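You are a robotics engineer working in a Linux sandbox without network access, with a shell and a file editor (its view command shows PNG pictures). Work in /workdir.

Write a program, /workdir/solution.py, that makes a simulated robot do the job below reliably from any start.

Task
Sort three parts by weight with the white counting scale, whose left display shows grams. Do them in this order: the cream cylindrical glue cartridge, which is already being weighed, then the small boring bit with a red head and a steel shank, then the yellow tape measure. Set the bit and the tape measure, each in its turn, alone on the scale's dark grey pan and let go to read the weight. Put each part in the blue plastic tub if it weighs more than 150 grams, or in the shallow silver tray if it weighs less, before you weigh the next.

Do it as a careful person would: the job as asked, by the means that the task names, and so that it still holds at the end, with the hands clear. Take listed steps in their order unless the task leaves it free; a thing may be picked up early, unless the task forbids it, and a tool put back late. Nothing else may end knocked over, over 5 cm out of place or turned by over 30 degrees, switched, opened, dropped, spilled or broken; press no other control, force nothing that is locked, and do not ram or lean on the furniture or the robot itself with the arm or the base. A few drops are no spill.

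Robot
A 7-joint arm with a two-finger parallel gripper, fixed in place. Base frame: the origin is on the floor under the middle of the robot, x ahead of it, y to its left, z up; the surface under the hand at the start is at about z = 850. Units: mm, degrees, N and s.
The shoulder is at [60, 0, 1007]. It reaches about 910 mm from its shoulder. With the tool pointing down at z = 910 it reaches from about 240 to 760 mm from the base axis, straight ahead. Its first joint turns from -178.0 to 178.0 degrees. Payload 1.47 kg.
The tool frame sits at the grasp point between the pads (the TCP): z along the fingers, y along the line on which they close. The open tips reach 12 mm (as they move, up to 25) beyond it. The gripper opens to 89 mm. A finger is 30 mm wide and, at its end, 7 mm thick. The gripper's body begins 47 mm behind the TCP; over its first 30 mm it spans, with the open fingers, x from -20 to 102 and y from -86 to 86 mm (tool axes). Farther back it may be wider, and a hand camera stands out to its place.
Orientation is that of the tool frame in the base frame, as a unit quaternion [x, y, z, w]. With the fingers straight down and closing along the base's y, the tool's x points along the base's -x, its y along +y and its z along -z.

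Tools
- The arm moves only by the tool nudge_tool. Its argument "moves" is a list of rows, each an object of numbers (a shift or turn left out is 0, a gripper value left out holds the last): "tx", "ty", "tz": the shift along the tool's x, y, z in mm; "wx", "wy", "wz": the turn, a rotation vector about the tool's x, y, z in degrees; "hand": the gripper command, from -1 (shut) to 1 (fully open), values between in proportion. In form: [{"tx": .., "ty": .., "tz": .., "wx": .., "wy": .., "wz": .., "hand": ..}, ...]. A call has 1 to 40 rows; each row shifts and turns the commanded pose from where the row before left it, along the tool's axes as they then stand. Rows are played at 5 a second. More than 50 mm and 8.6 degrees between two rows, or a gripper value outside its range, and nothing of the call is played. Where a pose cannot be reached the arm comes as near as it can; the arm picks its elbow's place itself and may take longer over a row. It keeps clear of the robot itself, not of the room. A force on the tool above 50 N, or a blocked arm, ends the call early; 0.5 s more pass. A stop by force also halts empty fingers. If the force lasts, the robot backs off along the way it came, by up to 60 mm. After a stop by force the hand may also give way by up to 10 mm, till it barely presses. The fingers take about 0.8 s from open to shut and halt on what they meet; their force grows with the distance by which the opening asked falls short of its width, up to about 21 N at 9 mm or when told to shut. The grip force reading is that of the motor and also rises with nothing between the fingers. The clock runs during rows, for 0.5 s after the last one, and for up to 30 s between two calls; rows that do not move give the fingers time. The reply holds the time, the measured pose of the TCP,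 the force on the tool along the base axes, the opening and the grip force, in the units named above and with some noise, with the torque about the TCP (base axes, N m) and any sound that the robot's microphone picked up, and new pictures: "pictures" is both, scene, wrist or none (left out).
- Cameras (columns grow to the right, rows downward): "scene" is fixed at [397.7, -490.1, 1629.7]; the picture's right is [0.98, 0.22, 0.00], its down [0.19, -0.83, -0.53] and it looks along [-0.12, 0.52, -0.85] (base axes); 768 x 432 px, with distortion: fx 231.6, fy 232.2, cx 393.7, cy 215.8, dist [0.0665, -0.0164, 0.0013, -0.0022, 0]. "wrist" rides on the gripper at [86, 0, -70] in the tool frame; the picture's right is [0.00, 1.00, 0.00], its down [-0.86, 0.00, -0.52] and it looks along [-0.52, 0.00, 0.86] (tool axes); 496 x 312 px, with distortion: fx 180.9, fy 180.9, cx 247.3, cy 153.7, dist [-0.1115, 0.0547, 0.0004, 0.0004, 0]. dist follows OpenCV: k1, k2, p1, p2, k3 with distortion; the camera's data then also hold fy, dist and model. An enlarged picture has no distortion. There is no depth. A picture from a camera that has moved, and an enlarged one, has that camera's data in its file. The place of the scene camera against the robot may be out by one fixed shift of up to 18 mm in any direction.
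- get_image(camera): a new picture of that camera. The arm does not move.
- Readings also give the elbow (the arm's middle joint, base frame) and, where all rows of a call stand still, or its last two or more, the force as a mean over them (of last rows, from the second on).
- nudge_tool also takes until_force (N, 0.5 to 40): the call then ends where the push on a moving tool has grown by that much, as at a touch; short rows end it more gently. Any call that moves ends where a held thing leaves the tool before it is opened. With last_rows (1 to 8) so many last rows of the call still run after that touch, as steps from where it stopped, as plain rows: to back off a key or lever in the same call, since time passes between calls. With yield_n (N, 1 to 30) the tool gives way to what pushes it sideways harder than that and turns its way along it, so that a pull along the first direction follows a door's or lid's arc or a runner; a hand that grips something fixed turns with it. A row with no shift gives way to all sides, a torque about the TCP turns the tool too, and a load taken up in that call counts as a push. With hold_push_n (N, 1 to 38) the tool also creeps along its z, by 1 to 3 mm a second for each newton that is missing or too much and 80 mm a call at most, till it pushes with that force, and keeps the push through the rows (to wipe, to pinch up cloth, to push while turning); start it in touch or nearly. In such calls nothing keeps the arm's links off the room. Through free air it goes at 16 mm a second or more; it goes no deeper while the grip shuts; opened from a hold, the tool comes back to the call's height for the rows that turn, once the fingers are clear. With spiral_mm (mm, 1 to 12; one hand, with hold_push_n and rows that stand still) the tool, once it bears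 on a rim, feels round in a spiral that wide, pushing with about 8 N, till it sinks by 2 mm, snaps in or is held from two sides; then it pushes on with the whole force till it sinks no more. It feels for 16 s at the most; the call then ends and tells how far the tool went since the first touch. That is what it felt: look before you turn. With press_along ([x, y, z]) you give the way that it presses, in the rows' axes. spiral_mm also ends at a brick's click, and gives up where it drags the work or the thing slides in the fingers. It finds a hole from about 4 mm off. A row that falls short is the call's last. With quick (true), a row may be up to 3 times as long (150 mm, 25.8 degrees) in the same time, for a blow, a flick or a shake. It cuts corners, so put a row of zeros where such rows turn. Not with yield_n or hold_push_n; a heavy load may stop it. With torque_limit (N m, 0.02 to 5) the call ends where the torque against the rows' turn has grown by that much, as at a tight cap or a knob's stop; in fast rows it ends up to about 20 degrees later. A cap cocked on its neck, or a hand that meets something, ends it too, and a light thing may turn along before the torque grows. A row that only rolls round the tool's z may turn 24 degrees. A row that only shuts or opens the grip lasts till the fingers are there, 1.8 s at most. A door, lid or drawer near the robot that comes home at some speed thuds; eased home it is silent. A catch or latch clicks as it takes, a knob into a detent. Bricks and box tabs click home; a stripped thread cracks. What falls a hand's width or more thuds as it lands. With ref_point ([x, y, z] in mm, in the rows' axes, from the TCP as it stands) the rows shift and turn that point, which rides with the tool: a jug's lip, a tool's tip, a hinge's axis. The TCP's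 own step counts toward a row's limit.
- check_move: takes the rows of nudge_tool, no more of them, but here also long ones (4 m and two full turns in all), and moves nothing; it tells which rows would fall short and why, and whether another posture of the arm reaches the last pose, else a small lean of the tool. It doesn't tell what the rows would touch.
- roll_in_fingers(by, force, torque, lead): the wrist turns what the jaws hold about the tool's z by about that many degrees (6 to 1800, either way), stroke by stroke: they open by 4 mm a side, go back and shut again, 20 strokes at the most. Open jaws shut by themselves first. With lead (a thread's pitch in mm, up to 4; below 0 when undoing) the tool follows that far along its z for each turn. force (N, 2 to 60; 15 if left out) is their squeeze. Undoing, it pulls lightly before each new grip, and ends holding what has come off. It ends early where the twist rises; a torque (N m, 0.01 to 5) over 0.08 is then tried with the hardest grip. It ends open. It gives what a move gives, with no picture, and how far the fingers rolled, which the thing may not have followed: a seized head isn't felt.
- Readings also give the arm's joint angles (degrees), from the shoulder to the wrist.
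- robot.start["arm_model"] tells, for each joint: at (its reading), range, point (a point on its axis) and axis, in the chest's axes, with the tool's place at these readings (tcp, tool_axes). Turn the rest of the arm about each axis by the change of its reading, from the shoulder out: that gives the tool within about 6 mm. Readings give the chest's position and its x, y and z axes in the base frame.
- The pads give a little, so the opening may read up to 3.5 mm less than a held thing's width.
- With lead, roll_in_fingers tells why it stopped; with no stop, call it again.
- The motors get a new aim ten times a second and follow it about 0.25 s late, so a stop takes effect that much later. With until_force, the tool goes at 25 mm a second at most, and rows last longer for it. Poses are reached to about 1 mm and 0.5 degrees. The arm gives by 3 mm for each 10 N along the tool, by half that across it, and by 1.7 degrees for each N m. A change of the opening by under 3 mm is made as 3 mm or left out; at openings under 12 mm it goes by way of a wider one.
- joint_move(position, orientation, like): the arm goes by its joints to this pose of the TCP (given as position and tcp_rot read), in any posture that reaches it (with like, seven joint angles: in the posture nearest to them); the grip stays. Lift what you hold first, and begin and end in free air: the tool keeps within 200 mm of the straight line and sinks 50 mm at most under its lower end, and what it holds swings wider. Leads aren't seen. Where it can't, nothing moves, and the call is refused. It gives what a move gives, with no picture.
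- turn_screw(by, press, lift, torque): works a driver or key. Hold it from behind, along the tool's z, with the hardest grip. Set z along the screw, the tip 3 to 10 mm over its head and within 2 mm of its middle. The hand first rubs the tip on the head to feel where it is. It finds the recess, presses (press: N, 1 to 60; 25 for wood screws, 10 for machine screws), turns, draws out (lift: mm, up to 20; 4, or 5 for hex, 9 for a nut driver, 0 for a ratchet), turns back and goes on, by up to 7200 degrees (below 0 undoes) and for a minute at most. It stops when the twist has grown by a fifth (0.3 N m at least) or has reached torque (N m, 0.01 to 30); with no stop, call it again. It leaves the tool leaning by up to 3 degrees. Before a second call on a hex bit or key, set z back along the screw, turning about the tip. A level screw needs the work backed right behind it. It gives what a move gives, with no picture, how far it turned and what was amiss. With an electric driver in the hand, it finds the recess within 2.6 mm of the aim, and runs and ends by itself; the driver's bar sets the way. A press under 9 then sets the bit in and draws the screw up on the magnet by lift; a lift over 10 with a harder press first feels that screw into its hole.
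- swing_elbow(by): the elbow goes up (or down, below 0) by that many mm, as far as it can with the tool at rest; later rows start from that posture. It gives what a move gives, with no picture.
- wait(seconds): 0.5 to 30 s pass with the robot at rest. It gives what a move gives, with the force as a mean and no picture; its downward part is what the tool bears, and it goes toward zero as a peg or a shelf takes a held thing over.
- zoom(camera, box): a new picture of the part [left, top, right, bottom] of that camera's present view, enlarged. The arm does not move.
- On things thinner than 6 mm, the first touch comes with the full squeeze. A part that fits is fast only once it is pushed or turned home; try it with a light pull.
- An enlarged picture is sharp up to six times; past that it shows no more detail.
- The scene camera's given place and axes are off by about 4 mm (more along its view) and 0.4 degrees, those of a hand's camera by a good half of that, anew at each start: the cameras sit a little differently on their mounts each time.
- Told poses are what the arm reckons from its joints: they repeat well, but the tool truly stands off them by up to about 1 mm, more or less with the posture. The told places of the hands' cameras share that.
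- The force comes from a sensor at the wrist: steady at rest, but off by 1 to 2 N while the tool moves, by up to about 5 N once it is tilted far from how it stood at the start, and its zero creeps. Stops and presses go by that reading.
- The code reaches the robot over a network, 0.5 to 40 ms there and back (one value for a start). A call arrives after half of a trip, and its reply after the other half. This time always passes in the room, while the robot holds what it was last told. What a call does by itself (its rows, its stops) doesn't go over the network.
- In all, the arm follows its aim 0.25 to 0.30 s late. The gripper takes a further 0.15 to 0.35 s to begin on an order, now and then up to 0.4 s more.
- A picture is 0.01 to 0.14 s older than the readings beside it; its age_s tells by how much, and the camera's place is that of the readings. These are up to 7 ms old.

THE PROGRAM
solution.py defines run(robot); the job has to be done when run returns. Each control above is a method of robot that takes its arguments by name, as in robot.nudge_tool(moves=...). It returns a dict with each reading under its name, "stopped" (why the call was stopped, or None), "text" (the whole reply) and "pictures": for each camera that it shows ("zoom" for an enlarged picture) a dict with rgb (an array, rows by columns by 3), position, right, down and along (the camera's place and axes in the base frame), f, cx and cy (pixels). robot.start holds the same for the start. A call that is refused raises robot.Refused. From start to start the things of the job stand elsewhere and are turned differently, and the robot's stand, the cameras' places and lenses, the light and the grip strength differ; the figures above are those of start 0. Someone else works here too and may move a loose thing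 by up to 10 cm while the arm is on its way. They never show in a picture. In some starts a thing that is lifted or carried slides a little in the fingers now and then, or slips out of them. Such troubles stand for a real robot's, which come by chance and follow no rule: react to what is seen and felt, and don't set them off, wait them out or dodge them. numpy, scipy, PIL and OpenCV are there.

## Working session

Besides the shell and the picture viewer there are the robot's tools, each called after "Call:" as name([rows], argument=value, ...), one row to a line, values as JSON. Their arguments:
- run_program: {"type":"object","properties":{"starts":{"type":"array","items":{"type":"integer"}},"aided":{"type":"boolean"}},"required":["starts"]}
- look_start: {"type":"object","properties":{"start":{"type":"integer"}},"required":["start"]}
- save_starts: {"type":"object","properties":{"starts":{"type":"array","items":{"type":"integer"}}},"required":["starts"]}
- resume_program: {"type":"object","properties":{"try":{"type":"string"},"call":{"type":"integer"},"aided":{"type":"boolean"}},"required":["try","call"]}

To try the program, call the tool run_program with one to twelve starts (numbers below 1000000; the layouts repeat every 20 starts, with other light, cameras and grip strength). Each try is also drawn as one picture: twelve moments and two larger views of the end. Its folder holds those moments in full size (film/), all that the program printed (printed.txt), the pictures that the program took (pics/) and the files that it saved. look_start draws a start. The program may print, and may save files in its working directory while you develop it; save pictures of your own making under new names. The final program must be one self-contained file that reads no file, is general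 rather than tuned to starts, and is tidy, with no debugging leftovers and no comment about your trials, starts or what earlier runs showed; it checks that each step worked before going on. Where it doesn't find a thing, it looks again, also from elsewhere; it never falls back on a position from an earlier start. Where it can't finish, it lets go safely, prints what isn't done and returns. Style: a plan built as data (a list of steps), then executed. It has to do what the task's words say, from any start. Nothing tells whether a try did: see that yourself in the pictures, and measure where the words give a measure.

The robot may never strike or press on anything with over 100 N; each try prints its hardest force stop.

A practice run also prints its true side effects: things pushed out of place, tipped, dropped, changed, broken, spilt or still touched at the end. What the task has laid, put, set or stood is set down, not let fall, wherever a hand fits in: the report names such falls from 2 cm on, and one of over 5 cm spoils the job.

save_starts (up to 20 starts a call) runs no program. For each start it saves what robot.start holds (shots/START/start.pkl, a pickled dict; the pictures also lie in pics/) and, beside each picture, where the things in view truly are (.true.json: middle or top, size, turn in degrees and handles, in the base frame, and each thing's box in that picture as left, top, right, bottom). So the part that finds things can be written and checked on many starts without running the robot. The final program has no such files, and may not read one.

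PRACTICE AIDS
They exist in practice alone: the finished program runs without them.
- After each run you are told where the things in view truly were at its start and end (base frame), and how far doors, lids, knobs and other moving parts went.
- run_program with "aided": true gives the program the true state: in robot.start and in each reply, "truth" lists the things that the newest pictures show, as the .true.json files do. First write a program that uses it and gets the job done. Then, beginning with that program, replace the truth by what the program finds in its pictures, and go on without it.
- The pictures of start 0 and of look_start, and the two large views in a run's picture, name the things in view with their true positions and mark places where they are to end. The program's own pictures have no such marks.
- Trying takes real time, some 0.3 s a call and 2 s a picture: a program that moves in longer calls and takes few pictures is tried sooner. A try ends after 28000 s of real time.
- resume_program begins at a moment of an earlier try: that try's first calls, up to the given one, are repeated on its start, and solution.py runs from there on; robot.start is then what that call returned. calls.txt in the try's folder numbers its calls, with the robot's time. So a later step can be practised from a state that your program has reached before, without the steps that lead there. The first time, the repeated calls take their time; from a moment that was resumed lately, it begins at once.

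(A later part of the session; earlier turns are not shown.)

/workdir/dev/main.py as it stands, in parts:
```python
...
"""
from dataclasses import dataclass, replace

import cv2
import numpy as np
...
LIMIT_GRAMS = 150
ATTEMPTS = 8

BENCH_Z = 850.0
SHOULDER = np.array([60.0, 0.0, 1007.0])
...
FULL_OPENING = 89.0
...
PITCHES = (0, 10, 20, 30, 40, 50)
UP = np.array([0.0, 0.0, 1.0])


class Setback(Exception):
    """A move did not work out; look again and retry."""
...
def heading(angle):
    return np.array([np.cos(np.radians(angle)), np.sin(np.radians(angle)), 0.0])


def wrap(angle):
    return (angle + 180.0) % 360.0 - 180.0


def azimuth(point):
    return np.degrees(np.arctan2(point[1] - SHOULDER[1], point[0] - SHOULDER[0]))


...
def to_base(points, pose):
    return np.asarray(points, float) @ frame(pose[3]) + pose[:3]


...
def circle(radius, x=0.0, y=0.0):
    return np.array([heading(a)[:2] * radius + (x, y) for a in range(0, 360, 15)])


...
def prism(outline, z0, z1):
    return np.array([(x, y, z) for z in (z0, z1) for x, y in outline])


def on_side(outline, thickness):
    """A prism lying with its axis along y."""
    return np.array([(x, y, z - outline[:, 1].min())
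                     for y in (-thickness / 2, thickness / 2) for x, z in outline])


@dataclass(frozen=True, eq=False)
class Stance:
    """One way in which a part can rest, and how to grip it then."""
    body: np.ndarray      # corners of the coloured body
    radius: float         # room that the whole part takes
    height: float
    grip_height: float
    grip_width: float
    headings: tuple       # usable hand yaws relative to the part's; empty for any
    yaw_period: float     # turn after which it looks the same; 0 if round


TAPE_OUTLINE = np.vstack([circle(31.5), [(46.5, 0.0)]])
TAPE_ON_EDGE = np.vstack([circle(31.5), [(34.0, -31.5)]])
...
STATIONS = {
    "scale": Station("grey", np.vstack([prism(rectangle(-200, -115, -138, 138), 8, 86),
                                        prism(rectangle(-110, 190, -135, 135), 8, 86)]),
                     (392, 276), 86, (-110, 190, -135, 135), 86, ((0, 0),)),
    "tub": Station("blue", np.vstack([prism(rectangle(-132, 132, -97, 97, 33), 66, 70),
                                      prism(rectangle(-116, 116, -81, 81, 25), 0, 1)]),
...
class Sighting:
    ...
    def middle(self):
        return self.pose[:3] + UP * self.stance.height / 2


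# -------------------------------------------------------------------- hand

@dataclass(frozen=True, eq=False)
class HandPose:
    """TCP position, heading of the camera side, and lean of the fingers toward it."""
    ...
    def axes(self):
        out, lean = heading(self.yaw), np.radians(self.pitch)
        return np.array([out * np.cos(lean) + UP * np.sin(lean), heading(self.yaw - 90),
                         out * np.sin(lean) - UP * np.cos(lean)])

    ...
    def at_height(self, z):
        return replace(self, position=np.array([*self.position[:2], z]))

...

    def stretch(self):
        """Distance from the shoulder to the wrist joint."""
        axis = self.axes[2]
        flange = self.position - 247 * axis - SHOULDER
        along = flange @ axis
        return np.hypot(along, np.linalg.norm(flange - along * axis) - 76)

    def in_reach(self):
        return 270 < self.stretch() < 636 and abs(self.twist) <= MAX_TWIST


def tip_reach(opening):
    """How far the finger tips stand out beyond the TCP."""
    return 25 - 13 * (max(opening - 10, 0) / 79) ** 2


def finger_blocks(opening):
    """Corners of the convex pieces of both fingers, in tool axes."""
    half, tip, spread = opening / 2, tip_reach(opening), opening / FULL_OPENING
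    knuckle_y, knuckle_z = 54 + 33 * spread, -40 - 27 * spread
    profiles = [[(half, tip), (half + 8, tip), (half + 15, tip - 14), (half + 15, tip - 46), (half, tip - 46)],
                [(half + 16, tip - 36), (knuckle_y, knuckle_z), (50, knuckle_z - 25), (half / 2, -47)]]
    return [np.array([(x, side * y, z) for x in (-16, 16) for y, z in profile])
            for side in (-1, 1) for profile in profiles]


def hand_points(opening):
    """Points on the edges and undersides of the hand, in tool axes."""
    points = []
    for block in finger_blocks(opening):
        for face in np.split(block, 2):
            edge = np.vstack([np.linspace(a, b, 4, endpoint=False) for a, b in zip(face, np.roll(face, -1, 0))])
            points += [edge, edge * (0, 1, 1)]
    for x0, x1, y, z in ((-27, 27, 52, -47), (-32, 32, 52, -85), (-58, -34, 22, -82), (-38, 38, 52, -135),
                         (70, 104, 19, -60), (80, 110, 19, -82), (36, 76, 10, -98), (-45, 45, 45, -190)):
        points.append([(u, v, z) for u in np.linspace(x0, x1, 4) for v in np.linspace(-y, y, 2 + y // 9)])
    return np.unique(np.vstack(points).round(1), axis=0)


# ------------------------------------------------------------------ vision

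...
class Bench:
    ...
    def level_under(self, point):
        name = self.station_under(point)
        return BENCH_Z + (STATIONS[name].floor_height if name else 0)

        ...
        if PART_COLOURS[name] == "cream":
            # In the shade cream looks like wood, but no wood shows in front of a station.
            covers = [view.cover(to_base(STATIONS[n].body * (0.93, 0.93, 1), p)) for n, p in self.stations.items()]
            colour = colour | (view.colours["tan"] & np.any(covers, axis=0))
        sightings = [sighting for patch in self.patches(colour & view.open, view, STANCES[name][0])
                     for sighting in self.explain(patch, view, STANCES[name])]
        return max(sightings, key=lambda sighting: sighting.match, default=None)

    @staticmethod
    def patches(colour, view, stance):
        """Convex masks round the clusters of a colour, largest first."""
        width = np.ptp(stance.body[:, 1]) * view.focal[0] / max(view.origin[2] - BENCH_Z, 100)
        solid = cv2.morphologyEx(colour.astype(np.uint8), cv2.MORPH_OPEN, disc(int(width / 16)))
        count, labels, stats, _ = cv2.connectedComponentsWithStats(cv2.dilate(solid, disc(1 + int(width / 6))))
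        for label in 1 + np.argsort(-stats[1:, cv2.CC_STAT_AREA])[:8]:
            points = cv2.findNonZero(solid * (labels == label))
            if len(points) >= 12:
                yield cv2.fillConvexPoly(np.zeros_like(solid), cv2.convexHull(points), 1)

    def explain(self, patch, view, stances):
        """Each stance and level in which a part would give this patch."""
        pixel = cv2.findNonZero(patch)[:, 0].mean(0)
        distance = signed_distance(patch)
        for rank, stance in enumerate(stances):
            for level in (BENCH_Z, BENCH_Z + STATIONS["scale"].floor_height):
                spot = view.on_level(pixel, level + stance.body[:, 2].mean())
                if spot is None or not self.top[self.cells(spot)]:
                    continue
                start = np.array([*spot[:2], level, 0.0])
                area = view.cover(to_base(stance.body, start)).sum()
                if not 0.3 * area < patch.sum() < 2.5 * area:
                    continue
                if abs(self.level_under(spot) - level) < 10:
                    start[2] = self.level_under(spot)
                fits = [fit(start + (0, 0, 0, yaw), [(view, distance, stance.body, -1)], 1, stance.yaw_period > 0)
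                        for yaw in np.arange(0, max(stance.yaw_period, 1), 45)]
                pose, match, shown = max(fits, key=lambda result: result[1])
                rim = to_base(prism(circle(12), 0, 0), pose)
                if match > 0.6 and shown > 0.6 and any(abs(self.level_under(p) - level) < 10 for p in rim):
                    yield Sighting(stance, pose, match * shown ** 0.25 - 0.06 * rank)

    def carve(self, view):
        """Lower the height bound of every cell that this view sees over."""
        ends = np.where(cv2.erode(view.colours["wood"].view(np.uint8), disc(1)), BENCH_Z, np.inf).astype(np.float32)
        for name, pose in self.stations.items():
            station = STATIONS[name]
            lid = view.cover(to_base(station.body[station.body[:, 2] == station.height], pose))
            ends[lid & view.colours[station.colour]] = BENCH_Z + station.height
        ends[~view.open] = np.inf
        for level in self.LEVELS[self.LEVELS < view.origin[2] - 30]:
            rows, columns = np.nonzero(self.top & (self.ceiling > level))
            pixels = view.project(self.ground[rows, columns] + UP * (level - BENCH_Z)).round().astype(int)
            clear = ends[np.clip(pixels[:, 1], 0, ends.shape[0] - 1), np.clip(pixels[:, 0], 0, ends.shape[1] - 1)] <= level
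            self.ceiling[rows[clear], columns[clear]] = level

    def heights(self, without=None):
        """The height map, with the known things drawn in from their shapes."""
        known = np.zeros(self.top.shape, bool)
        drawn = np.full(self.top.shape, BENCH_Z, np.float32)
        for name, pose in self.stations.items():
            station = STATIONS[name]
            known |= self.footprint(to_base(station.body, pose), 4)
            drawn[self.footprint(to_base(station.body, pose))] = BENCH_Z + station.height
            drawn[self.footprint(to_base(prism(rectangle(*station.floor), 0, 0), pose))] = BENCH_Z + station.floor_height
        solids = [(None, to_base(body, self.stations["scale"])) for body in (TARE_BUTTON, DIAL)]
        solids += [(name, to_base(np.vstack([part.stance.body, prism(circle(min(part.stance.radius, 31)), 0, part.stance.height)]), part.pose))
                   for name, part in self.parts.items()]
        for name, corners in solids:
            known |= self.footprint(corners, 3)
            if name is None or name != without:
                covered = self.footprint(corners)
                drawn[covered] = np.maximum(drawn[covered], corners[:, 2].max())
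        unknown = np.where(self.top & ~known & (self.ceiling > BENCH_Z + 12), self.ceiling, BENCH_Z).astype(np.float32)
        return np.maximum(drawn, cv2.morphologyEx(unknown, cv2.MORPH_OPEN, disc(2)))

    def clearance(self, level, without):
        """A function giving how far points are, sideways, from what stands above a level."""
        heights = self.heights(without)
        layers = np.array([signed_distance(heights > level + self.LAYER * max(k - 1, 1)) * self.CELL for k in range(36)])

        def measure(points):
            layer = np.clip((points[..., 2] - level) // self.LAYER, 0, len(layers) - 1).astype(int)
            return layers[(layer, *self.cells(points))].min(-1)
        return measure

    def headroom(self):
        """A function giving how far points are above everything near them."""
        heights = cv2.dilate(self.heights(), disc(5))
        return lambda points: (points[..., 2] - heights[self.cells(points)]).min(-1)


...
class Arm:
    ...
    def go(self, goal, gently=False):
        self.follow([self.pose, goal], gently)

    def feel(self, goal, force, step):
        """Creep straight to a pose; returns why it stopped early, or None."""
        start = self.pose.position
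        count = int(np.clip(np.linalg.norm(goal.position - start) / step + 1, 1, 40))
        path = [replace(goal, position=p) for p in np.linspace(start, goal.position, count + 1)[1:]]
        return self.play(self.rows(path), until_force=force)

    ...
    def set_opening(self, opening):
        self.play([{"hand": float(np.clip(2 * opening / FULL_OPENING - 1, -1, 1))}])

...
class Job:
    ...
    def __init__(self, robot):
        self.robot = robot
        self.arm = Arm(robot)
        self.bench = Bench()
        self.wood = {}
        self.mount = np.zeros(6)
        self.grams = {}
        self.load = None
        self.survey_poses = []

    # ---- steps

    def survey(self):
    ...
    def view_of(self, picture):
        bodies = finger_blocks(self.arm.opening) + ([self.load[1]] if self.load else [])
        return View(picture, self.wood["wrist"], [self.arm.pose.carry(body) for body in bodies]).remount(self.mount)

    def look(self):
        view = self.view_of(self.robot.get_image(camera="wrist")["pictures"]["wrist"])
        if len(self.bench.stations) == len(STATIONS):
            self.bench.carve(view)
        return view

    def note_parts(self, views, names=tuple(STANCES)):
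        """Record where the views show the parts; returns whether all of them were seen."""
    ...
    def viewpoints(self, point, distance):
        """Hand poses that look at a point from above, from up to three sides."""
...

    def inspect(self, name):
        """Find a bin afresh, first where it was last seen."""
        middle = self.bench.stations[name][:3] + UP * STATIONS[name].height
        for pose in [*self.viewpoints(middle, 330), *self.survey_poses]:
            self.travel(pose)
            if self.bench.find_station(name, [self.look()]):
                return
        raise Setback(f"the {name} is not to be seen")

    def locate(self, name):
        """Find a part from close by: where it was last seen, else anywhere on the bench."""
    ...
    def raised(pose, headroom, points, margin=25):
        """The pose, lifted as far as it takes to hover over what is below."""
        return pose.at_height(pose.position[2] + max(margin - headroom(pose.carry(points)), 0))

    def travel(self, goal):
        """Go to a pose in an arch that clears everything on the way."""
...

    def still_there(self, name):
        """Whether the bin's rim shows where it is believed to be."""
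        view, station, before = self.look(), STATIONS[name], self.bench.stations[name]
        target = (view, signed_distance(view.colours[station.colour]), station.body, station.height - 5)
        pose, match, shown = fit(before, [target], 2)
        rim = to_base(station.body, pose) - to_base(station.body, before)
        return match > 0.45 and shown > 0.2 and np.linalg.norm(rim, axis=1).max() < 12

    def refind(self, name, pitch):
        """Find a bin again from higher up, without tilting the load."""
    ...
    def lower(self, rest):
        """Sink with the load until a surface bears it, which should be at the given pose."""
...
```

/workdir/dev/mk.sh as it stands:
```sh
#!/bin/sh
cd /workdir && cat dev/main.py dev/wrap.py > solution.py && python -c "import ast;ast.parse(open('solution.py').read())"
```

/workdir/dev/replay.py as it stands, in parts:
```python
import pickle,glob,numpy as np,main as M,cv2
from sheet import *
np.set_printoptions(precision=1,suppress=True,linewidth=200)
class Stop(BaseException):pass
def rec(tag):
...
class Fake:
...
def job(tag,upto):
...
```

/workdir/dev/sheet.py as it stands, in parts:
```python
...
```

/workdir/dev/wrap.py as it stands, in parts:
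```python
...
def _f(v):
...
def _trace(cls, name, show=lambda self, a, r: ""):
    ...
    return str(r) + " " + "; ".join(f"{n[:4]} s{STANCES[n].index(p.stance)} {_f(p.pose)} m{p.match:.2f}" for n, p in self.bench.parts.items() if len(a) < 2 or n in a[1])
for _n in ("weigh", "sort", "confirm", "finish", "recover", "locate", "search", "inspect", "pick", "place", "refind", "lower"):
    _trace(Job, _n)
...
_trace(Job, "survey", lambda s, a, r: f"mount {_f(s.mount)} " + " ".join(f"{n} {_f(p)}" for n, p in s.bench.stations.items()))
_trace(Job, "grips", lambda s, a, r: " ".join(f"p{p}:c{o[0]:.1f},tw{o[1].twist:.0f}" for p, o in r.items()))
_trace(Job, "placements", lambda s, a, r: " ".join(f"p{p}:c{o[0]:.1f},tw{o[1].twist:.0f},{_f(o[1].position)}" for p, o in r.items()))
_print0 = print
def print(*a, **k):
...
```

```bash
cd /workdir/dev; grep -i -n 'force' ../runs/009_start0/calls.txt | grep -vi 'until_force' | head -5; grep -n -i 'above\|50 N' ../runs/009_start0/calls.txt | head; head -c 600 ../runs/009_start0/calls.txt; python - <<'E'
s=open('main.py').read()
a=s.index('def finger_blocks');b=s.index('# ------------------------------------------------------------------ vision')
s=s[:a]+'''def finger_blocks(opening):
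    """Corners of the convex pieces of both fingers, in tool axes."""
    half, tip, spread = opening / 2, tip_reach(opening), opening / FULL_OPENING
    knuckle_y, knuckle_z = 60 + 26 * spread, -44 - 16 * spread
    finger = [(half, tip), (half + 8, tip), (half + 15, tip - 12), (half + 15, tip - 46), (half, tip - 46)]
    link = [(half + 15, tip - 39), (knuckle_y - 4, knuckle_z + 8), (knuckle_y, knuckle_z - 6), (50, -85), (half / 2, -47)]
    return [np.array([(x, side * y, z) for x in (-width, width) for y, z in profile])
            for side in (-1, 1) for profile, width in ((finger, 15), (link, 13))]


def hand_points(opening):
    """Points on the hand and the wrist, in tool axes."""
    points = [prism(circle(radius), z, z) for radius, z in ((45, -140), (50, -180), (90, -200), (125, -220))]
    for block in finger_blocks(opening):
        for face in np.split(block, 2):
            edge = np.vstack([np.linspace(a, b, 4, endpoint=False) for a, b in zip(face, np.roll(face, -1, 0))])
            points += [edge, edge * (0, 1, 1)]
    for x0, x1, y, z0, z1 in HAND_BOXES:
        xs, ys, zs = (np.linspace(a, b, 2 + (b - a) // 14) for a, b in ((x0, x1), (-y, y), (z0, z1)))
        points.append([(u, v, w) for u in xs for v in ys for w in zs if w == z1 or u == x0 or u == x1 and abs(v) == y])
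    return np.unique(np.vstack(points).round(1), axis=0)


'''+s[b:]
s=s.replace('''UP = np.array([0.0, 0.0, 1.0])
''','''UP = np.array([0.0, 0.0, 1.0])
# The gripper's body, its plug and the camera, as (x0, x1, half width, z0, z1) in tool axes.
HAND_BOXES = ((-22, 27, 50, -70, -46), (-27, 32, 52, -130, -70), (-58, -27, 22, -130, -81), (27, 107, 20, -100, -64))
''')
s=s.replace('''    grip_height: float
    grip_width: float''','''    grip_heights: tuple   # the first is best; a higher one helps in a tight spot
    grip_width: float''')
a=s.index('TAPE_OUTLINE = ');b=s.index('@dataclass(frozen=True, eq=False)\nclass Station')
s=s[:a]+'''TAPE_OUTLINE = np.vstack([circle(31.5), [(32.5, -32.5)]])
# Across a flat side is best; the corner must not lie on a pad.
TAPE_HEADINGS = tuple(side + off for side in (0, 90, 180, 270) for off in (0, -12, 12)) + (135, 315)
PART_COLOURS = {"glue cartridge": "cream", "boring bit": "red", "tape measure": "yellow"}
STANCES = {
    "glue cartridge": (
        Stance(prism(circle(31), 0, 60), 31, 60, (38, 48), 62, (), 0),
        Stance(on_side(circle(31), 60), 43, 62, (36,), 61, (0, 90, 180, 270), 180)),
    "boring bit": (
        Stance(prism(circle(17.5), 0, 10), 18, 62, (46, 60), 10, (), 0),
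        Stance(on_side(circle(17.5), 12), 50, 35, (17,), 35, (90, 270), 180)),
    "tape measure": (
        Stance(prism(TAPE_OUTLINE, 1, 32), 44, 34, (18,), 65, TAPE_HEADINGS, 360),
        Stance(on_side(TAPE_OUTLINE, 32), 40, 64, (38,), 33, (0, 180), 360)),
}


'''+s[b:]
s=s.replace('''# -------------------------------------------------------------------- hand
''','''@dataclass
class Load:
    """A part in the fingers."""
    part: Sighting
    grip_height: float
    width: float
    body: np.ndarray      # its corners in tool axes


# -------------------------------------------------------------------- hand
''')
s=s.replace('[self.load[1]]','[self.load.body]').replace('self.load[1]','self.load.body')
s=s.replace('''        self.survey_poses = []

''','''        self.survey_poses = []
        self.failed_grips = []

''')
a=s.index('    @staticmethod\n    def grip_pose');b=s.index('    def still_there')
s=s[:a]+'''    @staticmethod
    def grip_pose(part, yaw, pitch, height):
        """The hand round a part, drawn back until its tips clear the surface."""
        pose, lean = HandPose(part.pose[:3] + UP * height, yaw, pitch), np.radians(pitch)
        spare = height - tip_reach(part.stance.grip_width) * np.cos(lean) - 15 * np.sin(lean) - 3.5
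        return replace(pose, position=pose.position + pose.axes[2] * min(spare, 0) / np.cos(lean))

    @staticmethod
    def opening_for(part):
        return min(part.stance.grip_width + 28, FULL_OPENING)

    @staticmethod
    def pose_cost(pose, gap):
        return 0.02 * abs(pose.twist) + 0.03 * max(25 - gap, 0) ** 2 + 6 * max(5 - gap, 0)

    def grips(self, name):
        """For each pitch and grip height, the best grip on a part as (cost, pose, hover)."""
        part = self.bench.parts[name]
        clearance, headroom = self.bench.clearance(part.pose[2], name), self.bench.headroom()
        points, open_hand = hand_points(self.opening_for(part)), hand_points(FULL_OPENING)
        yaws = [part.pose[3] + h for h in part.stance.headings] or azimuth(part.pose) + np.arange(-130, 131, 10)
        best = {}
        for pitch, height, yaw in product(PITCHES, part.stance.grip_heights, yaws):
            pose = self.grip_pose(part, yaw, pitch, height)
            hover = self.raised(pose.at_height(part.pose[2] + part.stance.height + 45), headroom, open_hand)
            if not (pose.in_reach() and hover.in_reach()):
                continue
            askew = abs((yaw - part.pose[3] + 45) % 90 - 45) if part.stance.headings else 0
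            cost = (self.pose_cost(pose, clearance(pose.carry(points))) + 0.08 * askew + 0.12 * pitch
                    + 0.3 * (height - part.stance.grip_heights[0]) + 25 * sum(map(pose.resembles, self.failed_grips)))
            if cost < best.get((pitch, height), [np.inf])[0]:
                best[pitch, height] = cost, pose, hover
        return best

    def placement(self, name, part, target, pitch, height):
        """The best way to set a gripped part down at a station as (cost, pose, hover), or None."""
        station, station_pose = STATIONS[target], self.bench.stations[target]
        clearance, headroom = self.bench.clearance(BENCH_Z + station.floor_height, name), self.bench.headroom()
        hand, body = hand_points(self.opening_for(part)), prism(circle(part.stance.radius), 0, 10)
        margin = min(part.stance.radius, 40) + (35 if target == "scale" else 8)
        x0, x1, y0, y1 = station.floor
        spots = [(x, y) for x in range(-100, 101, 10) for y in range(-60, 61, 20)
                 if x0 + margin <= x <= x1 - margin and y0 + margin <= y <= y1 - margin]
        centres = to_base([(*spot, station.floor_height) for spot in spots], station_pose)
        strays = np.linalg.norm(np.array(spots)[:, None] - station.best_spots, axis=2).min(1)
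        own_gaps = clearance(centres[:, None] + body)
        options = []
        for twist in range(-90, 91, 15):
            grip = self.grip_pose(replace(part, pose=np.zeros(4)), azimuth(station_pose) + twist, pitch, height)
            gaps = np.minimum(own_gaps + 8, clearance(centres[:, None] + grip.carry(hand)))
            for centre, gap, stray in zip(centres, gaps, strays):
                pose = replace(grip, position=grip.position + centre)
                options.append((self.pose_cost(pose, gap) + 0.04 * stray, pose, centre))
        for cost, pose, centre in sorted(options, key=lambda option: option[0]):
            if pose.in_reach():
                points = np.vstack([hand, (centre + body - pose.position) @ pose.axes.T])
                over_rim = pose.at_height(pose.position[2] + station.height - station.floor_height + 30)
                hover = self.raised(over_rim, headroom, points)
                if hover.in_reach():
                    return cost, pose, hover
        return None

    def best_grip(self, name, target):
        """The grip that best suits both the part's place and the target, as (cost, height, pose, hover)."""
        best, best_total = None, np.inf
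        for (pitch, height), (cost, pose, hover) in sorted(self.grips(name).items(), key=lambda item: item[1][0]):
            landing = cost < best_total and self.placement(name, self.bench.parts[name], target, pitch, height)
            if landing and cost + landing[0] < best_total:
                best, best_total = (cost, height, pose, hover), cost + landing[0]
        if best is None:
            raise Setback(f"the {name} is out of reach")
        return best

    # ---- handling

    def transfer(self, name, target):
        """Move a located part to a station, keeping it upright."""
        if self.best_grip(name, target)[0] > TIGHT:
            self.look_round(self.bench.parts[name].middle)
        self.pick(name, target)
        self.place(name, target)

    def pick(self, name, target):
        """Hover over a part, see that it is still there, grip it and lift it."""
        for _ in range(4):
            part = self.bench.parts[name]
            _, height, grip, hover = self.best_grip(name, target)
            self.travel(hover)
            if not self.note_parts([self.look()], [name]):
                self.locate(name)
            elif self.bench.parts[name].agrees(part):
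                break
        else:
            raise Setback(f"the {name} does not stay put")
        part = max(part, self.bench.parts[name], key=lambda sighting: sighting.match)
        grip = self.grip_pose(part, grip.yaw, grip.pitch, height)
        self.arm.set_opening(self.opening_for(part))
        self.arm.go(grip.at_height(hover.position[2]), gently=True)
        self.failed_grips.append(grip)
        if self.arm.feel(grip, 5, 5) and self.arm.pose.position[2] > grip.position[2] + 4:
            raise Setback("the fingers met something on the way down")
        self.arm.set_opening(0)
        if abs(self.arm.opening - part.stance.grip_width) > 6:
            raise Setback(f"the fingers closed to {self.arm.opening} mm")
        self.failed_grips.clear()
        body = to_base(prism(circle(part.stance.radius), 0, part.stance.height), part.pose)
        self.load = Load(part, height, self.arm.opening, (body - grip.position) @ grip.axes.T)
        self.carry(lambda: self.arm.go(grip.at_height(hover.position[2]), gently=True), name)

    def gripping(self):
        return abs(self.arm.opening - self.load.width) < 7

    def carry(self, move, name):
        """Make a move with the load; if that is lost, note where it will have fallen."""
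        self.bench.parts.pop(name, None)
        try:
            move()
        finally:
            if not self.gripping():
                below = self.arm.pose.position
                self.bench.parts[name] = replace(self.load.part, pose=np.array([*below[:2], self.bench.level_under(below), 0]))
                self.load = None
        if self.load is None:
            raise Setback(f"the {name} slipped out")

    def place(self, name, target):
        """Carry the load to a station, make sure that this still stands there, and set it down."""
        part, height = self.load.part, self.load.grip_height
        pitch = min(PITCHES, key=lambda p: abs(p - self.arm.pose.pitch))
        for _ in range(4):
            landing = self.placement(name, part, target, pitch, height)
            if landing is None:
                raise Setback(f"the {target} is out of reach")
            _, pose, hover = landing
            self.carry(lambda: self.travel(hover), name)
            if target == "scale" or self.still_there(target):
                break
            self.carry(lambda: self.refind(target, pitch), name)
        else:
            raise Setback(f"the {target} does not stay put")
        self.carry(lambda: self.lower(pose), name)
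        self.arm.set_opening(self.opening_for(part))
        self.load = None
        offset = self.grip_pose(replace(part, pose=np.zeros(4)), pose.yaw, pitch, height).position
        self.bench.parts[name] = replace(part, pose=np.append(pose.position - offset, 0))
        self.arm.go(self.raised(hover, self.bench.headroom(), hand_points(FULL_OPENING)), gently=True)
        self.arm.set_opening(FULL_OPENING)

'''+s[b:]
s=s.replace('from dataclasses import dataclass, replace\n','from dataclasses import dataclass, replace\nfrom itertools import product\n')
s=s.replace('''        return self.pose[:3] + UP * self.stance.height / 2
''','''        return self.pose[:3] + UP * self.stance.height / 2

    def agrees(self, other):
        period = self.stance.yaw_period
        turn = period and abs((self.pose[3] - other.pose[3] + period / 2) % period - period / 2)
        return self.stance is other.stance and np.linalg.norm(self.middle - other.middle) < 5 and turn < 15
''')
s=s.replace('''    def stretch(self):''','''    def resembles(self, other):
        return (np.linalg.norm((self.position - other.position)[:2]) < 15
                and abs(wrap(self.yaw - other.yaw)) < 25 and abs(self.pitch - other.pitch) < 15)

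    def stretch(self):''')
s=s.replace('''    def inspect(self, name):''','''    def look_round(self, point):
        """Look past a point from both sides, to learn how high its neighbours are."""
        for side in (-1, 1):
            for pose in self.viewpoints(point + 230 * heading(azimuth(point) + 100 * side), 280):
                self.travel(pose)
                self.look()
                break

    def inspect(self, name):''')
s=s.replace('ATTEMPTS = 8\n','ATTEMPTS = 8\nTIGHT = 10\n')
open('main.py','w').write(s)
w=open('wrap.py').read()
w=w.replace('''_trace(Job, "grips", lambda s, a, r: " ".join(f"p{p}:c{o[0]:.1f},tw{o[1].twist:.0f}" for p, o in r.items()))
_trace(Job, "placements", lambda s, a, r: " ".join(f"p{p}:c{o[0]:.1f},tw{o[1].twist:.0f},{_f(o[1].position)}" for p, o in r.items()))
''','''_trace(Job, "best_grip", lambda s, a, r: f"c{r[0]:.1f} h{r[1]} p{r[2].pitch} tw{r[2].twist:.0f} yaw{r[2].yaw:.0f} hover{r[3].position[2]:.0f}")
_trace(Job, "placement", lambda s, a, r: r and f"c{r[0]:.1f} p{r[1].pitch} tw{r[1].twist:.0f} {_f(r[1].position)} hover{r[2].position[2]:.0f}")
''').replace('"refind", "lower"','"refind", "lower", "look_round"')
open('wrap.py','w').write(w)
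E
python - <<'E'
from replay import *
import time
print(len(M.hand_points(89)))
J=job('008_start0',11)
for name,t in(('boring bit','scale'),('tape measure','scale'),('glue cartridge','tub')):
    t0=time.time();g=J.grips(name);print(name,' '.join(f"{k}:c{o[0]:.0f},tw{o[1].twist:.0f}" for k,o in g.items()),time.time()-t0)
    t0=time.time();print(J.best_grip(name,t),time.time()-t0)
E
```

```text
1 3.8 s joint_move
2 6.5 s nudge_tool
3 8.2 s nudge_tool
4 11.9 s nudge_tool
5 12.8 s nudge_tool
6 14.9 s nudge_tool
7 17.6 s nudge_tool
8 19.1 s nudge_tool
9 20.8 s nudge_tool
10 22.3 s nudge_tool
11 27.7 s nudge_tool
12 29.2 s nudge_tool
13 30.7 s nudge_tool
14 33.0 s nudge_tool
15 34.6 s nudge_tool
16 36.1 s nudge_tool
17 38.0 s nudge_tool
18 39.5 s nudge_tool
19 41.0 s nudge_tool
20 42.3 s nudge_tool
21 43.8 s nudge_tool
22 45.3 s nudge_tool
23 46.7 s nudge_tool
24 48.2 s nudge_tool
25 49.7 s nudge_tool
26 51.0 s nudge_tool
27 52.5 s nudge_tool
28 54.0 s nudge_tool
29 55.3 s nudge_tool
30 606
boring bit (0, 46):c194,tw-40 (0, 60):c198,tw-40 (10, 46):c229,tw0 (10, 60):c199,tw0 (20, 46):c169,tw0 (20, 60):c173,tw0 (30, 46):c67,tw0 (30, 60):c72,tw0 (40, 46):c69,tw0 (40, 60):c43,tw30 (50, 46):c40,tw-10 (50, 60):c44,tw-10 0.3374183177947998
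(np.float64(40.069999885559085), 46, HandPose(position=array([593.1, 296.4, 896. ]), yaw=np.float64(19.071578658817124), pitch=50), HandPose(position=array([ 593.1,  296.4, 1110.2]), yaw=np.float64(19.071578658817124), pitch=50)) 0.9415485858917236
tape measure (0, 18):c0,tw17 (10, 18):c2,tw17 (20, 18):c4,tw-74 (30, 18):c5,tw-74 (40, 18):c6,tw-75 (50, 18):c8,tw108 0.24597954750061035
(np.float64(0.33132202375888936), 18, HandPose(position=array([ 349.5, -255.6,  872.2]), yaw=np.float64(335.1245373232747), pitch=0), HandPose(position=array([ 349.5, -255.6,  929. ]), yaw=np.float64(335.1245373232747), pitch=0)) 0.8690681457519531
glue cartridge (0, 38):c0,tw0 (0, 48):c3,tw0 (10, 38):c1,tw0 (10, 48):c4,tw0 (20, 38):c2,tw0 (20, 48):c5,tw0 (30, 38):c4,tw0 (30, 48):c7,tw0 (40, 38):c5,tw0 (40, 48):c8,tw0 (50, 38):c6,tw-20 (50, 48):c9,tw-20 0.3406829833984375
(np.float64(0.0), 38, HandPose(position=array([548.1,  30.5, 974. ]), yaw=np.float64(3.5729083736142684), pitch=0), HandPose(position=array([ 548.1,   30.5, 1041. ]), yaw=np.float64(3.5729083736142684), pitch=0)) 0.8502657413482666
```

```bash
cd /workdir/dev; ./mk.sh; cat > lg.sh <<'E'
#!/bin/sh
# brief log of a run
grep -v '^> \(note_parts\|placement\|best_grip\|still_there\|read_scale\)\|get_image\|zoom' /workdir/runs/$1/log.txt | sed 's/ rows=[0-9]*//; s/ uf=None//; s/nudge_tool/n/; s/; the commanded.*//' | cut -c1-${2:-170}
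E
chmod +x lg.sh
```

```text
(no output)
```

Call:
run_program(starts=[0,1,13], aided=true)

```text
start 0: the program ran to its end; ended at 293 s after 171 calls; force stops 0; side effects: none; picture: runs/010_start0/film.png
truly, at the start (base frame, mm): glue cartridge middle [548.0, 31.0, 966.0], turned -31.0 degrees; picking tub middle [620.0, -230.0, 885.0], turned -180.0 degrees; hinge boring bit middle [592.0, 295.0, 881.0], turned -16.0 degrees; scale pan top [640.0, 50.0, 936.0], turned -90.0 degrees; drip tray middle [512.0, -503.0, 870.0], turned -46.0 degrees; tape measure middle [348.0, -255.0, 867.0], turned 153.0 degrees; tare button middle [440.0, 140.0, 944.0], slid to -0.0 (shut 0.0, open 4.0); print button middle [554.0, 365.0, 931.0], slid to -0.0 (shut 0.0, open 4.0)
truly, at the end (base frame, mm): glue cartridge middle [591.0, -229.0, 884.0], turned -87.0 degrees; picking tub middle [620.0, -230.0, 885.0], turned -180.0 degrees; hinge boring bit middle [514.0, -504.0, 885.0], turned -123.0 degrees; scale pan top [640.0, 50.0, 936.0], turned -90.0 degrees; drip tray middle [512.0, -503.0, 870.0], turned -46.0 degrees; tape measure middle [671.0, -229.0, 871.0], turned 143.0 degrees; piece weight dial middle [388.0, -50.0, 895.0], turned to -0.0 degrees (shut -60.0, open 60.0); scale pan middle [640.0, 50.0, 930.0], slid to -0.0 (shut -2.0, open 8.0); tare button middle [440.0, 140.0, 944.0], slid to -0.0 (shut 0.0, open 4.0); counting scale middle [600.0, 50.0, 894.0], turned -90.0 degrees
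truly, parts that move: tare button slides from 0 (shut) to 4 (open) mm: -0 at the start, -0 to -0 on the way, -0 at the end; print button slides from 0 (shut) to 4 (open) mm: -0 at the start, -0 to -0 on the way, -0 at the end; piece weight dial turns from -60 (shut) to 60 (open) degrees: -0 at the start, -0 to -0 on the way, -0 at the end; scale pan slides from -2 (shut) to 8 (open) mm: 0.2 at the start, -0 to 0.2 on the way, -0 at the end; printer lid turns from 0 (shut) to 95 (open) degrees: -0 at the start, -0 to -0 on the way, -0 at the end; third bottom third small parts cabinet drawer slides from 0 (shut) to 125 (open) mm: 0 at the start, 0 to 0 on the way, 0 at the end; gauge plunger slides from 0 (shut) to 45 (open) mm: -0 at the start, -0 to -0 on the way, -0 at the end; third bottom left small parts cabinet drawer slides from 0 (shut) to 125 (open) mm: 0 at the start, 0 to 0 on the way, 0 at the end
glue cartridge: 197 g, for the tub
boring bit: 90 g, for the tray
trying again: stopped in row 6: the held thing left the tool; the commanded pose is now the measured one
tape measure: 200 g, for the tub

start 1: the program ran to its end; ended at 258 s after 137 calls; force stops 0; side effects: none; picture: runs/010_start1/film.png
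truly, at the start (base frame, mm): glue cartridge middle [599.0, 107.0, 966.0], turned 4.0 degrees; picking tub middle [640.0, -190.0, 885.0], turned 87.0 degrees; hinge boring bit middle [400.0, 518.0, 881.0], turned -43.0 degrees; scale pan top [690.0, 100.0, 936.0], turned -90.0 degrees; drip tray middle [545.0, -500.0, 870.0], turned -63.0 degrees; tape measure middle [368.0, -339.0, 867.0], turned -87.0 degrees; piece weight dial middle [438.0, 0.0, 895.0], turned to -0.0 degrees (shut -60.0, open 60.0); tare button middle [490.0, 190.0, 944.0], slid to -0.0 (shut 0.0, open 4.0)
truly, at the end (base frame, mm): glue cartridge middle [639.0, -208.0, 884.0], turned -28.0 degrees; picking tub middle [640.0, -190.0, 885.0], turned 87.0 degrees; hinge boring bit middle [532.0, -473.0, 885.0], turned -150.0 degrees; scale pan top [690.0, 100.0, 936.0], turned -90.0 degrees; drip tray middle [545.0, -500.0, 870.0], turned -63.0 degrees; tape measure middle [636.0, -138.0, 871.0], turned -77.0 degrees; piece weight dial middle [438.0, 0.0, 895.0], turned to -0.0 degrees (shut -60.0, open 60.0); tare button middle [490.0, 190.0, 944.0], slid to -0.0 (shut 0.0, open 4.0)
truly, parts that move: piece weight dial turns from -60 (shut) to 60 (open) degrees: -0 at the start, -0 to -0 on the way, -0 at the end; tare button slides from 0 (shut) to 4 (open) mm: -0 at the start, -0 to -0 on the way, -0 at the end; scale pan slides from -2 (shut) to 8 (open) mm: 0.2 at the start, -0 to 0.2 on the way, -0 at the end; print button slides from 0 (shut) to 4 (open) mm: -0 at the start, -0 to -0 on the way, -0 at the end; printer lid turns from 0 (shut) to 95 (open) degrees: -0 at the start, -0 to -0 on the way, -0 at the end; repair wax stick drawer slides from 0 (shut) to 440 (open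) mm: 0 at the start, 0 to 0 on the way, 0 at the end; third bottom third small parts cabinet drawer slides from 0 (shut) to 125 (open) mm: 0 at the start, 0 to 0 on the way, 0 at the end
glue cartridge: 197 g, for the tub
boring bit: 90 g, for the tray
tape measure: 200 g, for the tub

start 13: the program ran to its end; ended at 273 s after 143 calls; force stops 0; side effects: none; picture: runs/010_start13/film.png
truly, at the start (base frame, mm): glue cartridge middle [528.0, 694.0, 966.0], turned -55.0 degrees; picking tub middle [641.0, 180.0, 885.0], turned 35.0 degrees; hinge boring bit middle [32.0, 713.0, 881.0], turned -100.0 degrees; scale pan top [453.0, 594.0, 936.0], turned -45.0 degrees; drip tray middle [856.0, 0.0, 870.0], turned 63.0 degrees; tape measure middle [345.0, 272.0, 867.0], turned 112.0 degrees; piece weight dial middle [345.0, 345.0, 895.0], turned to -0.0 degrees (shut -60.0, open 60.0)
truly, at the end (base frame, mm): glue cartridge middle [669.0, 225.0, 884.0], turned -34.0 degrees; picking tub middle [641.0, 180.0, 885.0], turned 35.0 degrees; hinge boring bit middle [825.0, -18.0, 885.0], turned 165.0 degrees; scale pan top [453.0, 594.0, 936.0], turned -45.0 degrees; drip tray middle [856.0, 0.0, 870.0], turned 63.0 degrees; tape measure middle [635.0, 154.0, 871.0], turned 106.0 degrees; piece weight dial middle [345.0, 345.0, 895.0], turned to -0.0 degrees (shut -60.0, open 60.0)
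truly, parts that move: piece weight dial turns from -60 (shut) to 60 (open) degrees: -0 at the start, -0 to -0 on the way, -0 at the end; tare button slides from 0 (shut) to 4 (open) mm: -0 at the start, -0 to -0 on the way, -0 at the end; scale pan slides from -2 (shut) to 8 (open) mm: 0.2 at the start, -0 to 0.2 on the way, -0 at the end; print button slides from 0 (shut) to 4 (open) mm: -0 at the start, -0 to -0 on the way, -0 at the end; third bottom third small parts cabinet drawer slides from 0 (shut) to 125 (open) mm: 0 at the start, 0 to 0 on the way, 0 at the end; third bottom second small parts cabinet drawer slides from 0 (shut) to 125 (open) mm: 0 at the start, 0 to 0 on the way, 0 at the end; third bottom left small parts cabinet drawer slides from 0 (shut) to 125 (open) mm: 0 at the start, 0 to 0 on the way, 0 at the end; printer lid turns from 0 (shut) to 95 (open) degrees: -0 at the start, -0 to -0 on the way, -0 at the end
glue cartridge: 197 g, for the tub
trying again: the fingers closed to 0.0 mm
boring bit: 90 g, for the tray
tape measure: 200 g, for the tub
```

```bash
cd /workdir/dev; ./lg.sh 010_start13 150 | sed 's/ j=\[.*\]//' | sed -n '8,200p' | cut -c1-125
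```

```text
< note_parts True glue s0 [529.5 692.1 936.    0. ] m0.89; bori s1 [ 33.4 704.4 850.   -0.1] m0.91; tape s0 [346.  271.3 850.
< survey mount [ 0.9  1.2 -1.7  0.1 -0.   0.2] scale [423.2 564.4 850.   44.7] tub [639.3 178.2 850.   34.5] tray [854.6  -1.
> weigh glue cartridge
   #12 n t=25.5 p=[ 101.5  442.  1020.8] w=88.9 F=[0.  0.1 0.1]  
   #15 wait t=26.7 p=[ 101.5  442.  1020.8] w=88.9 F=[-0.   0.1  0.1]  
< read_scale 197
> locate glue cartridge
   #17 n t=31.2 p=[ 484.4  625.2 1061.4] w=88.9 F=[0.  0.2 0.1]  
< note_parts True glue s0 [528.4 691.9 936.    0. ] m0.94
PRINT glue cartridge: 197 g, for the tub
> sort glue cartridge
> locate glue cartridge
   #19 n t=33.0 p=[ 482.8  625.  1063.2] w=88.9 F=[ 0.1 -0.   0.1]  
< note_parts True glue s0 [528.4 691.8 936.    0. ] m0.94
< placement c77.2 p50 tw-15 [691.9 190.  892. ] hover988
< placement c24.1 p50 tw57 [669.2 223.  902. ] hover998
< best_grip c9.0 h48 p50 tw0 yaw56 hover1041
> pick glue cartridge tub
< placement c77.2 p50 tw-15 [691.9 190.  892. ] hover988
< placement c24.1 p50 tw57 [669.2 223.  902. ] hover998
< best_grip c9.0 h48 p50 tw0 yaw56 hover1041
   #21 n t=36.5 p=[ 528.1  691.2 1040.7] w=88.9 F=[0.  0.2 0.2]  
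< note_parts True glue s0 [528.8 691.5 936.    0. ] m0.97
   #23 n t=37.5 p=[ 528.1  691.2 1040.9] w=88.9 F=[-0.  -0.   0.2]  
   #24 n t=39.0 p=[ 528.5  691.5 1041.1] w=88.9 F=[-0.   0.1  0.2]  
   #25 n uf=5 t=42.0 p=[529.4 692.3 984.4] w=88.9 F=[-0.1  0.2  0.2]  
   #26 n t=43.9 p=[529.5 692.2 984.6] w=61.6 F=[-0.   0.1  0.3]  
   #27 n t=45.8 p=[ 529.2  691.9 1040.1] w=61.6 F=[ 0.1 -0.  -1.7]  
> place glue cartridge tub
< placement c24.1 p50 tw57 [669.2 223.  902. ] hover998
   #28 n t=51.7 p=[668.5 222.3 999. ] w=61.6 F=[ 0.1  0.  -1.7]  
< still_there True
> lower 
   #30 n uf=2.5 t=59.4 p=[668.7 223.9 902.6] w=61.6 F=[0.3 0.  0.3] stopped in row 35: the force on the tool changed
   #31 n t=60.7 p=[668.7 223.8 902.7] w=88.9 F=[0.  0.1 0.2]  
   #32 n t=62.9 p=[668.7 222.9 998.1] w=88.9 F=[0.1 0.2 0.2]  
   #33 n t=63.6 p=[668.6 223.  998. ] w=88.9 F=[0.1 0.1 0.2]  
> locate glue cartridge
   #34 n t=66.8 p=[610.  201.1 993.5] w=88.9 F=[0.1 0.1 0.1]  
< note_parts True glue s0 [667.6 223.9 854.    0. ] m0.98
> weigh boring bit
> locate boring bit
   #36 n t=72.4 p=[ 34.7 641.7 977.9] w=88.9 F=[0.1 0.3 0.1]  
< note_parts True bori s0 [ 33.1 712.3 850.    0. ] m0.97
< placement c0.0 p20 tw0 [423.2 564.4 982. ] hover1012
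< best_grip c3.4 h46 p20 tw-20 yaw72 hover1025
> pick boring bit scale
< placement c0.0 p20 tw0 [423.2 564.4 982. ] hover1012
< best_grip c3.4 h46 p20 tw-20 yaw72 hover1025
   #38 n t=75.6 p=[  33.3  711.7 1025.5] w=88.9 F=[0.3 0.1 0.2]  
< note_parts True bori s0 [ 32.2 712.7 850.    0. ] m0.88
   #40 n t=77.1 p=[  33.3  711.7 1025.3] w=38.5 F=[0.1 0.1 0.1]  
   #41 n t=78.6 p=[  33.3  711.7 1025.3] w=38.5 F=[0.1 0.1 0. ]  
   #42 n uf=5 t=84.4 p=[ 33.6 711.8 894.4] w=38.5 F=[0.1 0.2 0. ]  
   #43 n t=85.8 p=[ 33.8 711.8 894.4] w=0.0 F=[0.2 0.  0.1]  
PRINT trying again: the fingers closed to 0.0 mm
> recover 
   #44 n t=87.1 p=[ 33.8 711.8 894.4] w=26.0 F=[0.2 0.  0.1]  
   #45 n t=89.5 p=[  33.2  712.1 1001.9] w=26.0 F=[ 0.2  0.1 -0. ]  
   #46 n t=91.2 p=[  33.2  712.1 1001.7] w=88.9 F=[ 0.2  0.1 -0.1]  
   #47 wait t=93.3 p=[  33.2  712.1 1001.7] w=88.9 F=[ 0.2  0.1 -0.1]  
> locate boring bit
   #48 n t=95.3 p=[ 35.1 649.7 990.6] w=88.9 F=[ 0.1 -0.   0. ]  
< note_parts True bori s0 [ 16.1 627.  850.    0. ] m0.92
< placement c0.8 p0 tw-0 [409.  550.4 982. ] hover1012
< best_grip c0.0 h46 p0 tw0 yaw94 hover957
> pick boring bit scale
< placement c0.8 p0 tw-0 [409.  550.4 982. ] hover1012
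< best_grip c0.0 h46 p0 tw0 yaw94 hover957
   #50 n t=98.5 p=[ 15.9 627.2 956.9] w=88.9 F=[ 0.3 -0.1 -0.1]  
< note_parts True bori s0 [ 16.3 626.9 850.    0. ] m0.93
   #52 n t=100.2 p=[ 16.  627.2 957. ] w=37.6 F=[ 0.1  0.1 -0.2]  
   #53 n t=101.7 p=[ 15.9 627.2 957. ] w=37.6 F=[ 0.1  0.1 -0.2]  
   #54 n uf=5 t=104.9 p=[ 16.6 627.5 895.9] w=37.6 F=[0.2 0.2 0. ]  
   #55 n t=106.2 p=[ 16.2 627.3 895.9] w=9.9 F=[ 0.2  0.1 -0.1]  
   #56 n t=108.2 p=[ 16.5 626.7 957.7] w=9.9 F=[ 0.1  0.1 -1.1]  
> place boring bit scale
< placement c0.8 p0 tw-0 [409.  550.4 982. ] hover1012
   #57 n t=113.4 p=[ 409.2  552.4 1013. ] w=9.9 F=[ 0.2  0.  -1.1]  
> lower 
   #58 n uf=2.5 t=116.6 p=[409.2 550.9 982.1] w=9.9 F=[-0.1  0.2  0.4] stopped in row 13: the force on the tool change
   #59 n t=118.0 p=[409.2 550.9 982.1] w=38.1 F=[ 0.   0.1 -0.1]  
   #60 n t=119.7 p=[ 409.   550.6 1012. ] w=38.1 F=[0.2 0.1 0. ]  
   #61 n t=121.3 p=[ 409.   550.6 1012. ] w=88.9 F=[ 0.2  0.2 -0.2]  
> locate boring bit
   #62 n t=123.4 p=[ 375.   497.5 1076.8] w=88.9 F=[ 0.2  0.  -0.1]  
< note_parts True bori s0 [408.9 550.9 936.    0. ] m0.98
   #64 n t=128.0 p=[ 101.5  441.2 1019.9] w=88.9 F=[ 0.2  0.2 -0.2]  
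   #67 wait t=129.2 p=[ 101.5  441.3 1019.9] w=88.9 F=[ 0.3  0.2 -0.1]  
< read_scale 90
> locate boring bit
   #69 n t=133.7 p=[ 374.8  498.7 1077.1] w=88.9 F=[ 0.4  0.2 -0.1]  
< note_parts True bori s0 [409.2 551.3 936.    0. ] m0.98
PRINT boring bit: 90 g, for the tray
> sort boring bit
> locate boring bit
   #71 n t=135.4 p=[ 375.5  497.5 1077. ] w=88.9 F=[ 0.3  0.2 -0.2]  
< note_parts True bori s0 [409.3 550.8 936.    0. ] m0.98
< placement c0.8 p20 tw1 [823.3 -19.5 899. ] hover966
< best_grip c2.4 h46 p20 tw0 yaw58 hover1043
> pick boring bit tray
< placement c0.8 p20 tw1 [823.3 -19.5 899. ] hover966
< best_grip c2.4 h46 p20 tw0 yaw58 hover1043
   #73 n t=138.5 p=[ 409.   551.3 1042.5] w=88.9 F=[ 0.5  0.5 -0.2]  
< note_parts True bori s0 [409.2 550.5 936.    0. ] m0.94
   #75 n t=140.4 p=[ 409.   551.2 1042.5] w=38.5 F=[ 0.3  0.3 -0.3]  
   #76 n t=142.0 p=[ 409.7  550.1 1043.7] w=38.1 F=[ 0.2  0.3 -0.2]  
   #77 n uf=5 t=145.2 p=[409.  551.4 981.5] w=38.1 F=[ 0.4  0.1 -0.2]  
   #78 n t=146.5 p=[409.  551.3 981.5] w=9.9 F=[ 0.3  0.2 -0.2]  
   #79 n t=148.5 p=[ 408.9  550.3 1042.5] w=9.9 F=[ 0.2  0.3 -1.2]  
> place boring bit tray
< placement c0.8 p20 tw1 [823.3 -19.5 899. ] hover966
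   #80 n t=156.1 p=[823.4 -19.4 964.2] w=9.9 F=[ 0.2  0.2 -1.4]  
< still_there True
> lower 
   #82 n uf=2.5 t=161.6 p=[823.7 -19.1 899.6] w=9.9 F=[ 0.  -0.1 -0.2] stopped in row 24: the force on the tool change
   #83 n t=162.9 p=[823.7 -19.  899.5] w=38.1 F=[ 0.2  0.2 -0.4]  
   #84 n t=164.9 p=[822.8 -19.1 966.1] w=38.1 F=[ 0.3  0.2 -0.5]  
   #85 n t=166.4 p=[822.8 -19.2 966.1] w=88.4 F=[ 0.4  0.2 -0.6]  
> locate boring bit
   #86 n t=168.2 p=[760.7 -17.8 993.5] w=88.4 F=[ 0.2  0.1 -0.5]  
< note_parts True bori s0 [822.8 -19.5 853.    0. ] m0.97
> weigh tape measure
> locate tape measure
   #88 n t=172.4 p=[349.8 208.6 978.6] w=88.4 F=[ 0.3  0.1 -0.6]  
< note_parts True tape s0 [346.4 269.8 850.  114. ] m0.97
< placement c0.0 p10 tw0 [422.6 563.5 960.5] hover991
< best_grip c3.3 h18 p10 tw59 yaw102 hover929
> pick tape measure scale
< placement c0.0 p10 tw0 [422.6 563.5 960.5] hover991
< best_grip c3.3 h18 p10 tw59 yaw102 hover929
   #90 n t=175.9 p=[346.5 268.7 928.8] w=88.4 F=[ 0.6  0.2 -0.7]  
< note_parts True tape s0 [346.4 270.2 850.  110.3] m0.91
   #92 n t=176.8 p=[346.5 268.5 928.8] w=88.4 F=[ 0.3  0.1 -0.6]  
   #93 n t=178.4 p=[346.5 268.5 928.8] w=88.4 F=[ 0.3  0.1 -0.7]  
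   #94 n uf=5 t=181.2 p=[346.7 269.4 874.5] w=88.4 F=[ 0.7  0.1 -0.6]  
   #95 n t=183.0 p=[346.7 269.2 874.5] w=65.1 F=[ 0.3  0.2 -0.6]  
   #96 n t=185.0 p=[346.6 268.8 928.6] w=65.1 F=[ 0.2  0.2 -2.5]  
> place tape measure scale
< placement c0.0 p10 tw0 [422.6 563.5 960.5] hover991
   #97 n t=189.9 p=[423.3 563.2 991. ] w=65.1 F=[ 0.3  0.4 -2.6]  
> lower 
   #98 n uf=2.5 t=193.0 p=[422.5 563.6 960.8] w=65.1 F=[ 0.3 -0.2 -1.7] stopped in row 13: the force on the tool ch
   #99 n t=194.4 p=[422.5 563.7 960.9] w=88.4 F=[ 0.4  0.2 -0.9]  
   #100 n t=196.3 p=[ 422.8  563.3 1009.2] w=88.4 F=[ 0.3  0.1 -0.5]  
   #101 n t=197.1 p=[ 422.7  563.3 1009.1] w=88.4 F=[ 0.3  0.1 -0.5]  
> locate tape measure
   #102 n t=199.1 p=[ 388.8  511.6 1062.6] w=88.9 F=[ 0.2  0.1 -0.5]  
< note_parts True tape s0 [423.3 563.8 936.   67.2] m0.98
   #104 n t=204.7 p=[ 101.3  441.7 1021.7] w=88.9 F=[ 0.3  0.3 -0.7]  
   #107 wait t=205.9 p=[ 101.4  441.6 1021.6] w=88.9 F=[ 0.5  0.1 -0.6]  
< read_scale 200
> locate tape measure
   #109 n t=210.4 p=[ 389.7  511.8 1061.3] w=88.9 F=[ 0.3  0.3 -0.5]  
< note_parts True tape s0 [423.7 563.7 936.   67.8] m0.98
PRINT tape measure: 200 g, for the tub
> sort tape measure
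> locate tape measure
   #111 n t=212.5 p=[ 389.4  510.9 1063.1] w=88.9 F=[ 0.2  0.2 -0.5]  
< note_parts True tape s0 [423.5 563.6 936.   67.9] m0.98
< placement c10.0 p10 tw93 [634.5 149.3 878.5] hover975
< placement c19.0 p20 tw76 [622.9 163.9 880.2] hover976
< placement c24.2 p30 tw58 [659.8 212.2 881.2] hover977
< placement c77.9 p40 tw42 [673.8 221.6 881.5] hover977
< placement c102.2 p50 tw12 [651.9 211.6 881. ] hover977
< best_grip c1.4 h18 p10 tw11 yaw68 hover1015
> pick tape measure tub
< placement c10.0 p10 tw93 [634.5 149.3 878.5] hover975
< placement c19.0 p20 tw76 [622.9 163.9 880.2] hover976
< placement c24.2 p30 tw58 [659.8 212.2 881.2] hover977
< placement c77.9 p40 tw42 [673.8 221.6 881.5] hover977
< placement c102.2 p50 tw12 [651.9 211.6 881. ] hover977
< best_grip c1.4 h18 p10 tw11 yaw68 hover1015
   #113 n t=217.7 p=[ 422.5  562.3 1014.3] w=88.4 F=[ 0.1  0.3 -0.5]  
< note_parts True tape s0 [422.9 563.4 936.   62.2] m0.96
   #115 n t=218.8 p=[ 422.8  562.  1014.7] w=88.9 F=[ 0.3  0.2 -0.7]  
   #116 n t=220.3 p=[ 423.6  562.8 1014.5] w=88.9 F=[ 0.4  0.3 -0.6]  
   #117 n uf=5 t=223.1 p=[422.9 562.8 961. ] w=88.9 F=[ 0.4  0.2 -0.6]  
   #118 n t=225.0 p=[422.9 562.7 961.1] w=66.4 F=[ 0.2  0.2 -0.4]  
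   #119 n t=226.9 p=[ 423.8  562.2 1014.8] w=66.4 F=[ 0.   0.3 -2.5]  
> place tape measure tub
< placement c10.0 p10 tw93 [634.5 149.3 878.5] hover975
   #120 n t=232.6 p=[632.5 148.9 973.6] w=66.4 F=[ 0.3  0.5 -2.6]  
< still_there True
> lower 
   #122 n uf=2.5 t=240.0 p=[636.2 149.9 879.8] w=66.4 F=[-0.1  0.4 -2.7] stopped in row 34: the force on the tool
   #123 n t=241.4 p=[636.3 149.9 879.9] w=88.4 F=[ 0.1  0.3 -1.1]  
   #124 n t=243.6 p=[634.5 149.1 974.5] w=88.4 F=[ 0.2  0.3 -0.7]  
   #125 n t=244.3 p=[634.5 149.1 974.4] w=88.4 F=[ 0.2  0.4 -0.7]  
> locate tape measure
   #126 n t=248.3 p=[572.7 134.8 980.4] w=88.4 F=[ 0.1  0.2 -0.8]  
< note_parts True tape s0 [633.6 151.6 854.  107.9] m0.98
> confirm 
```

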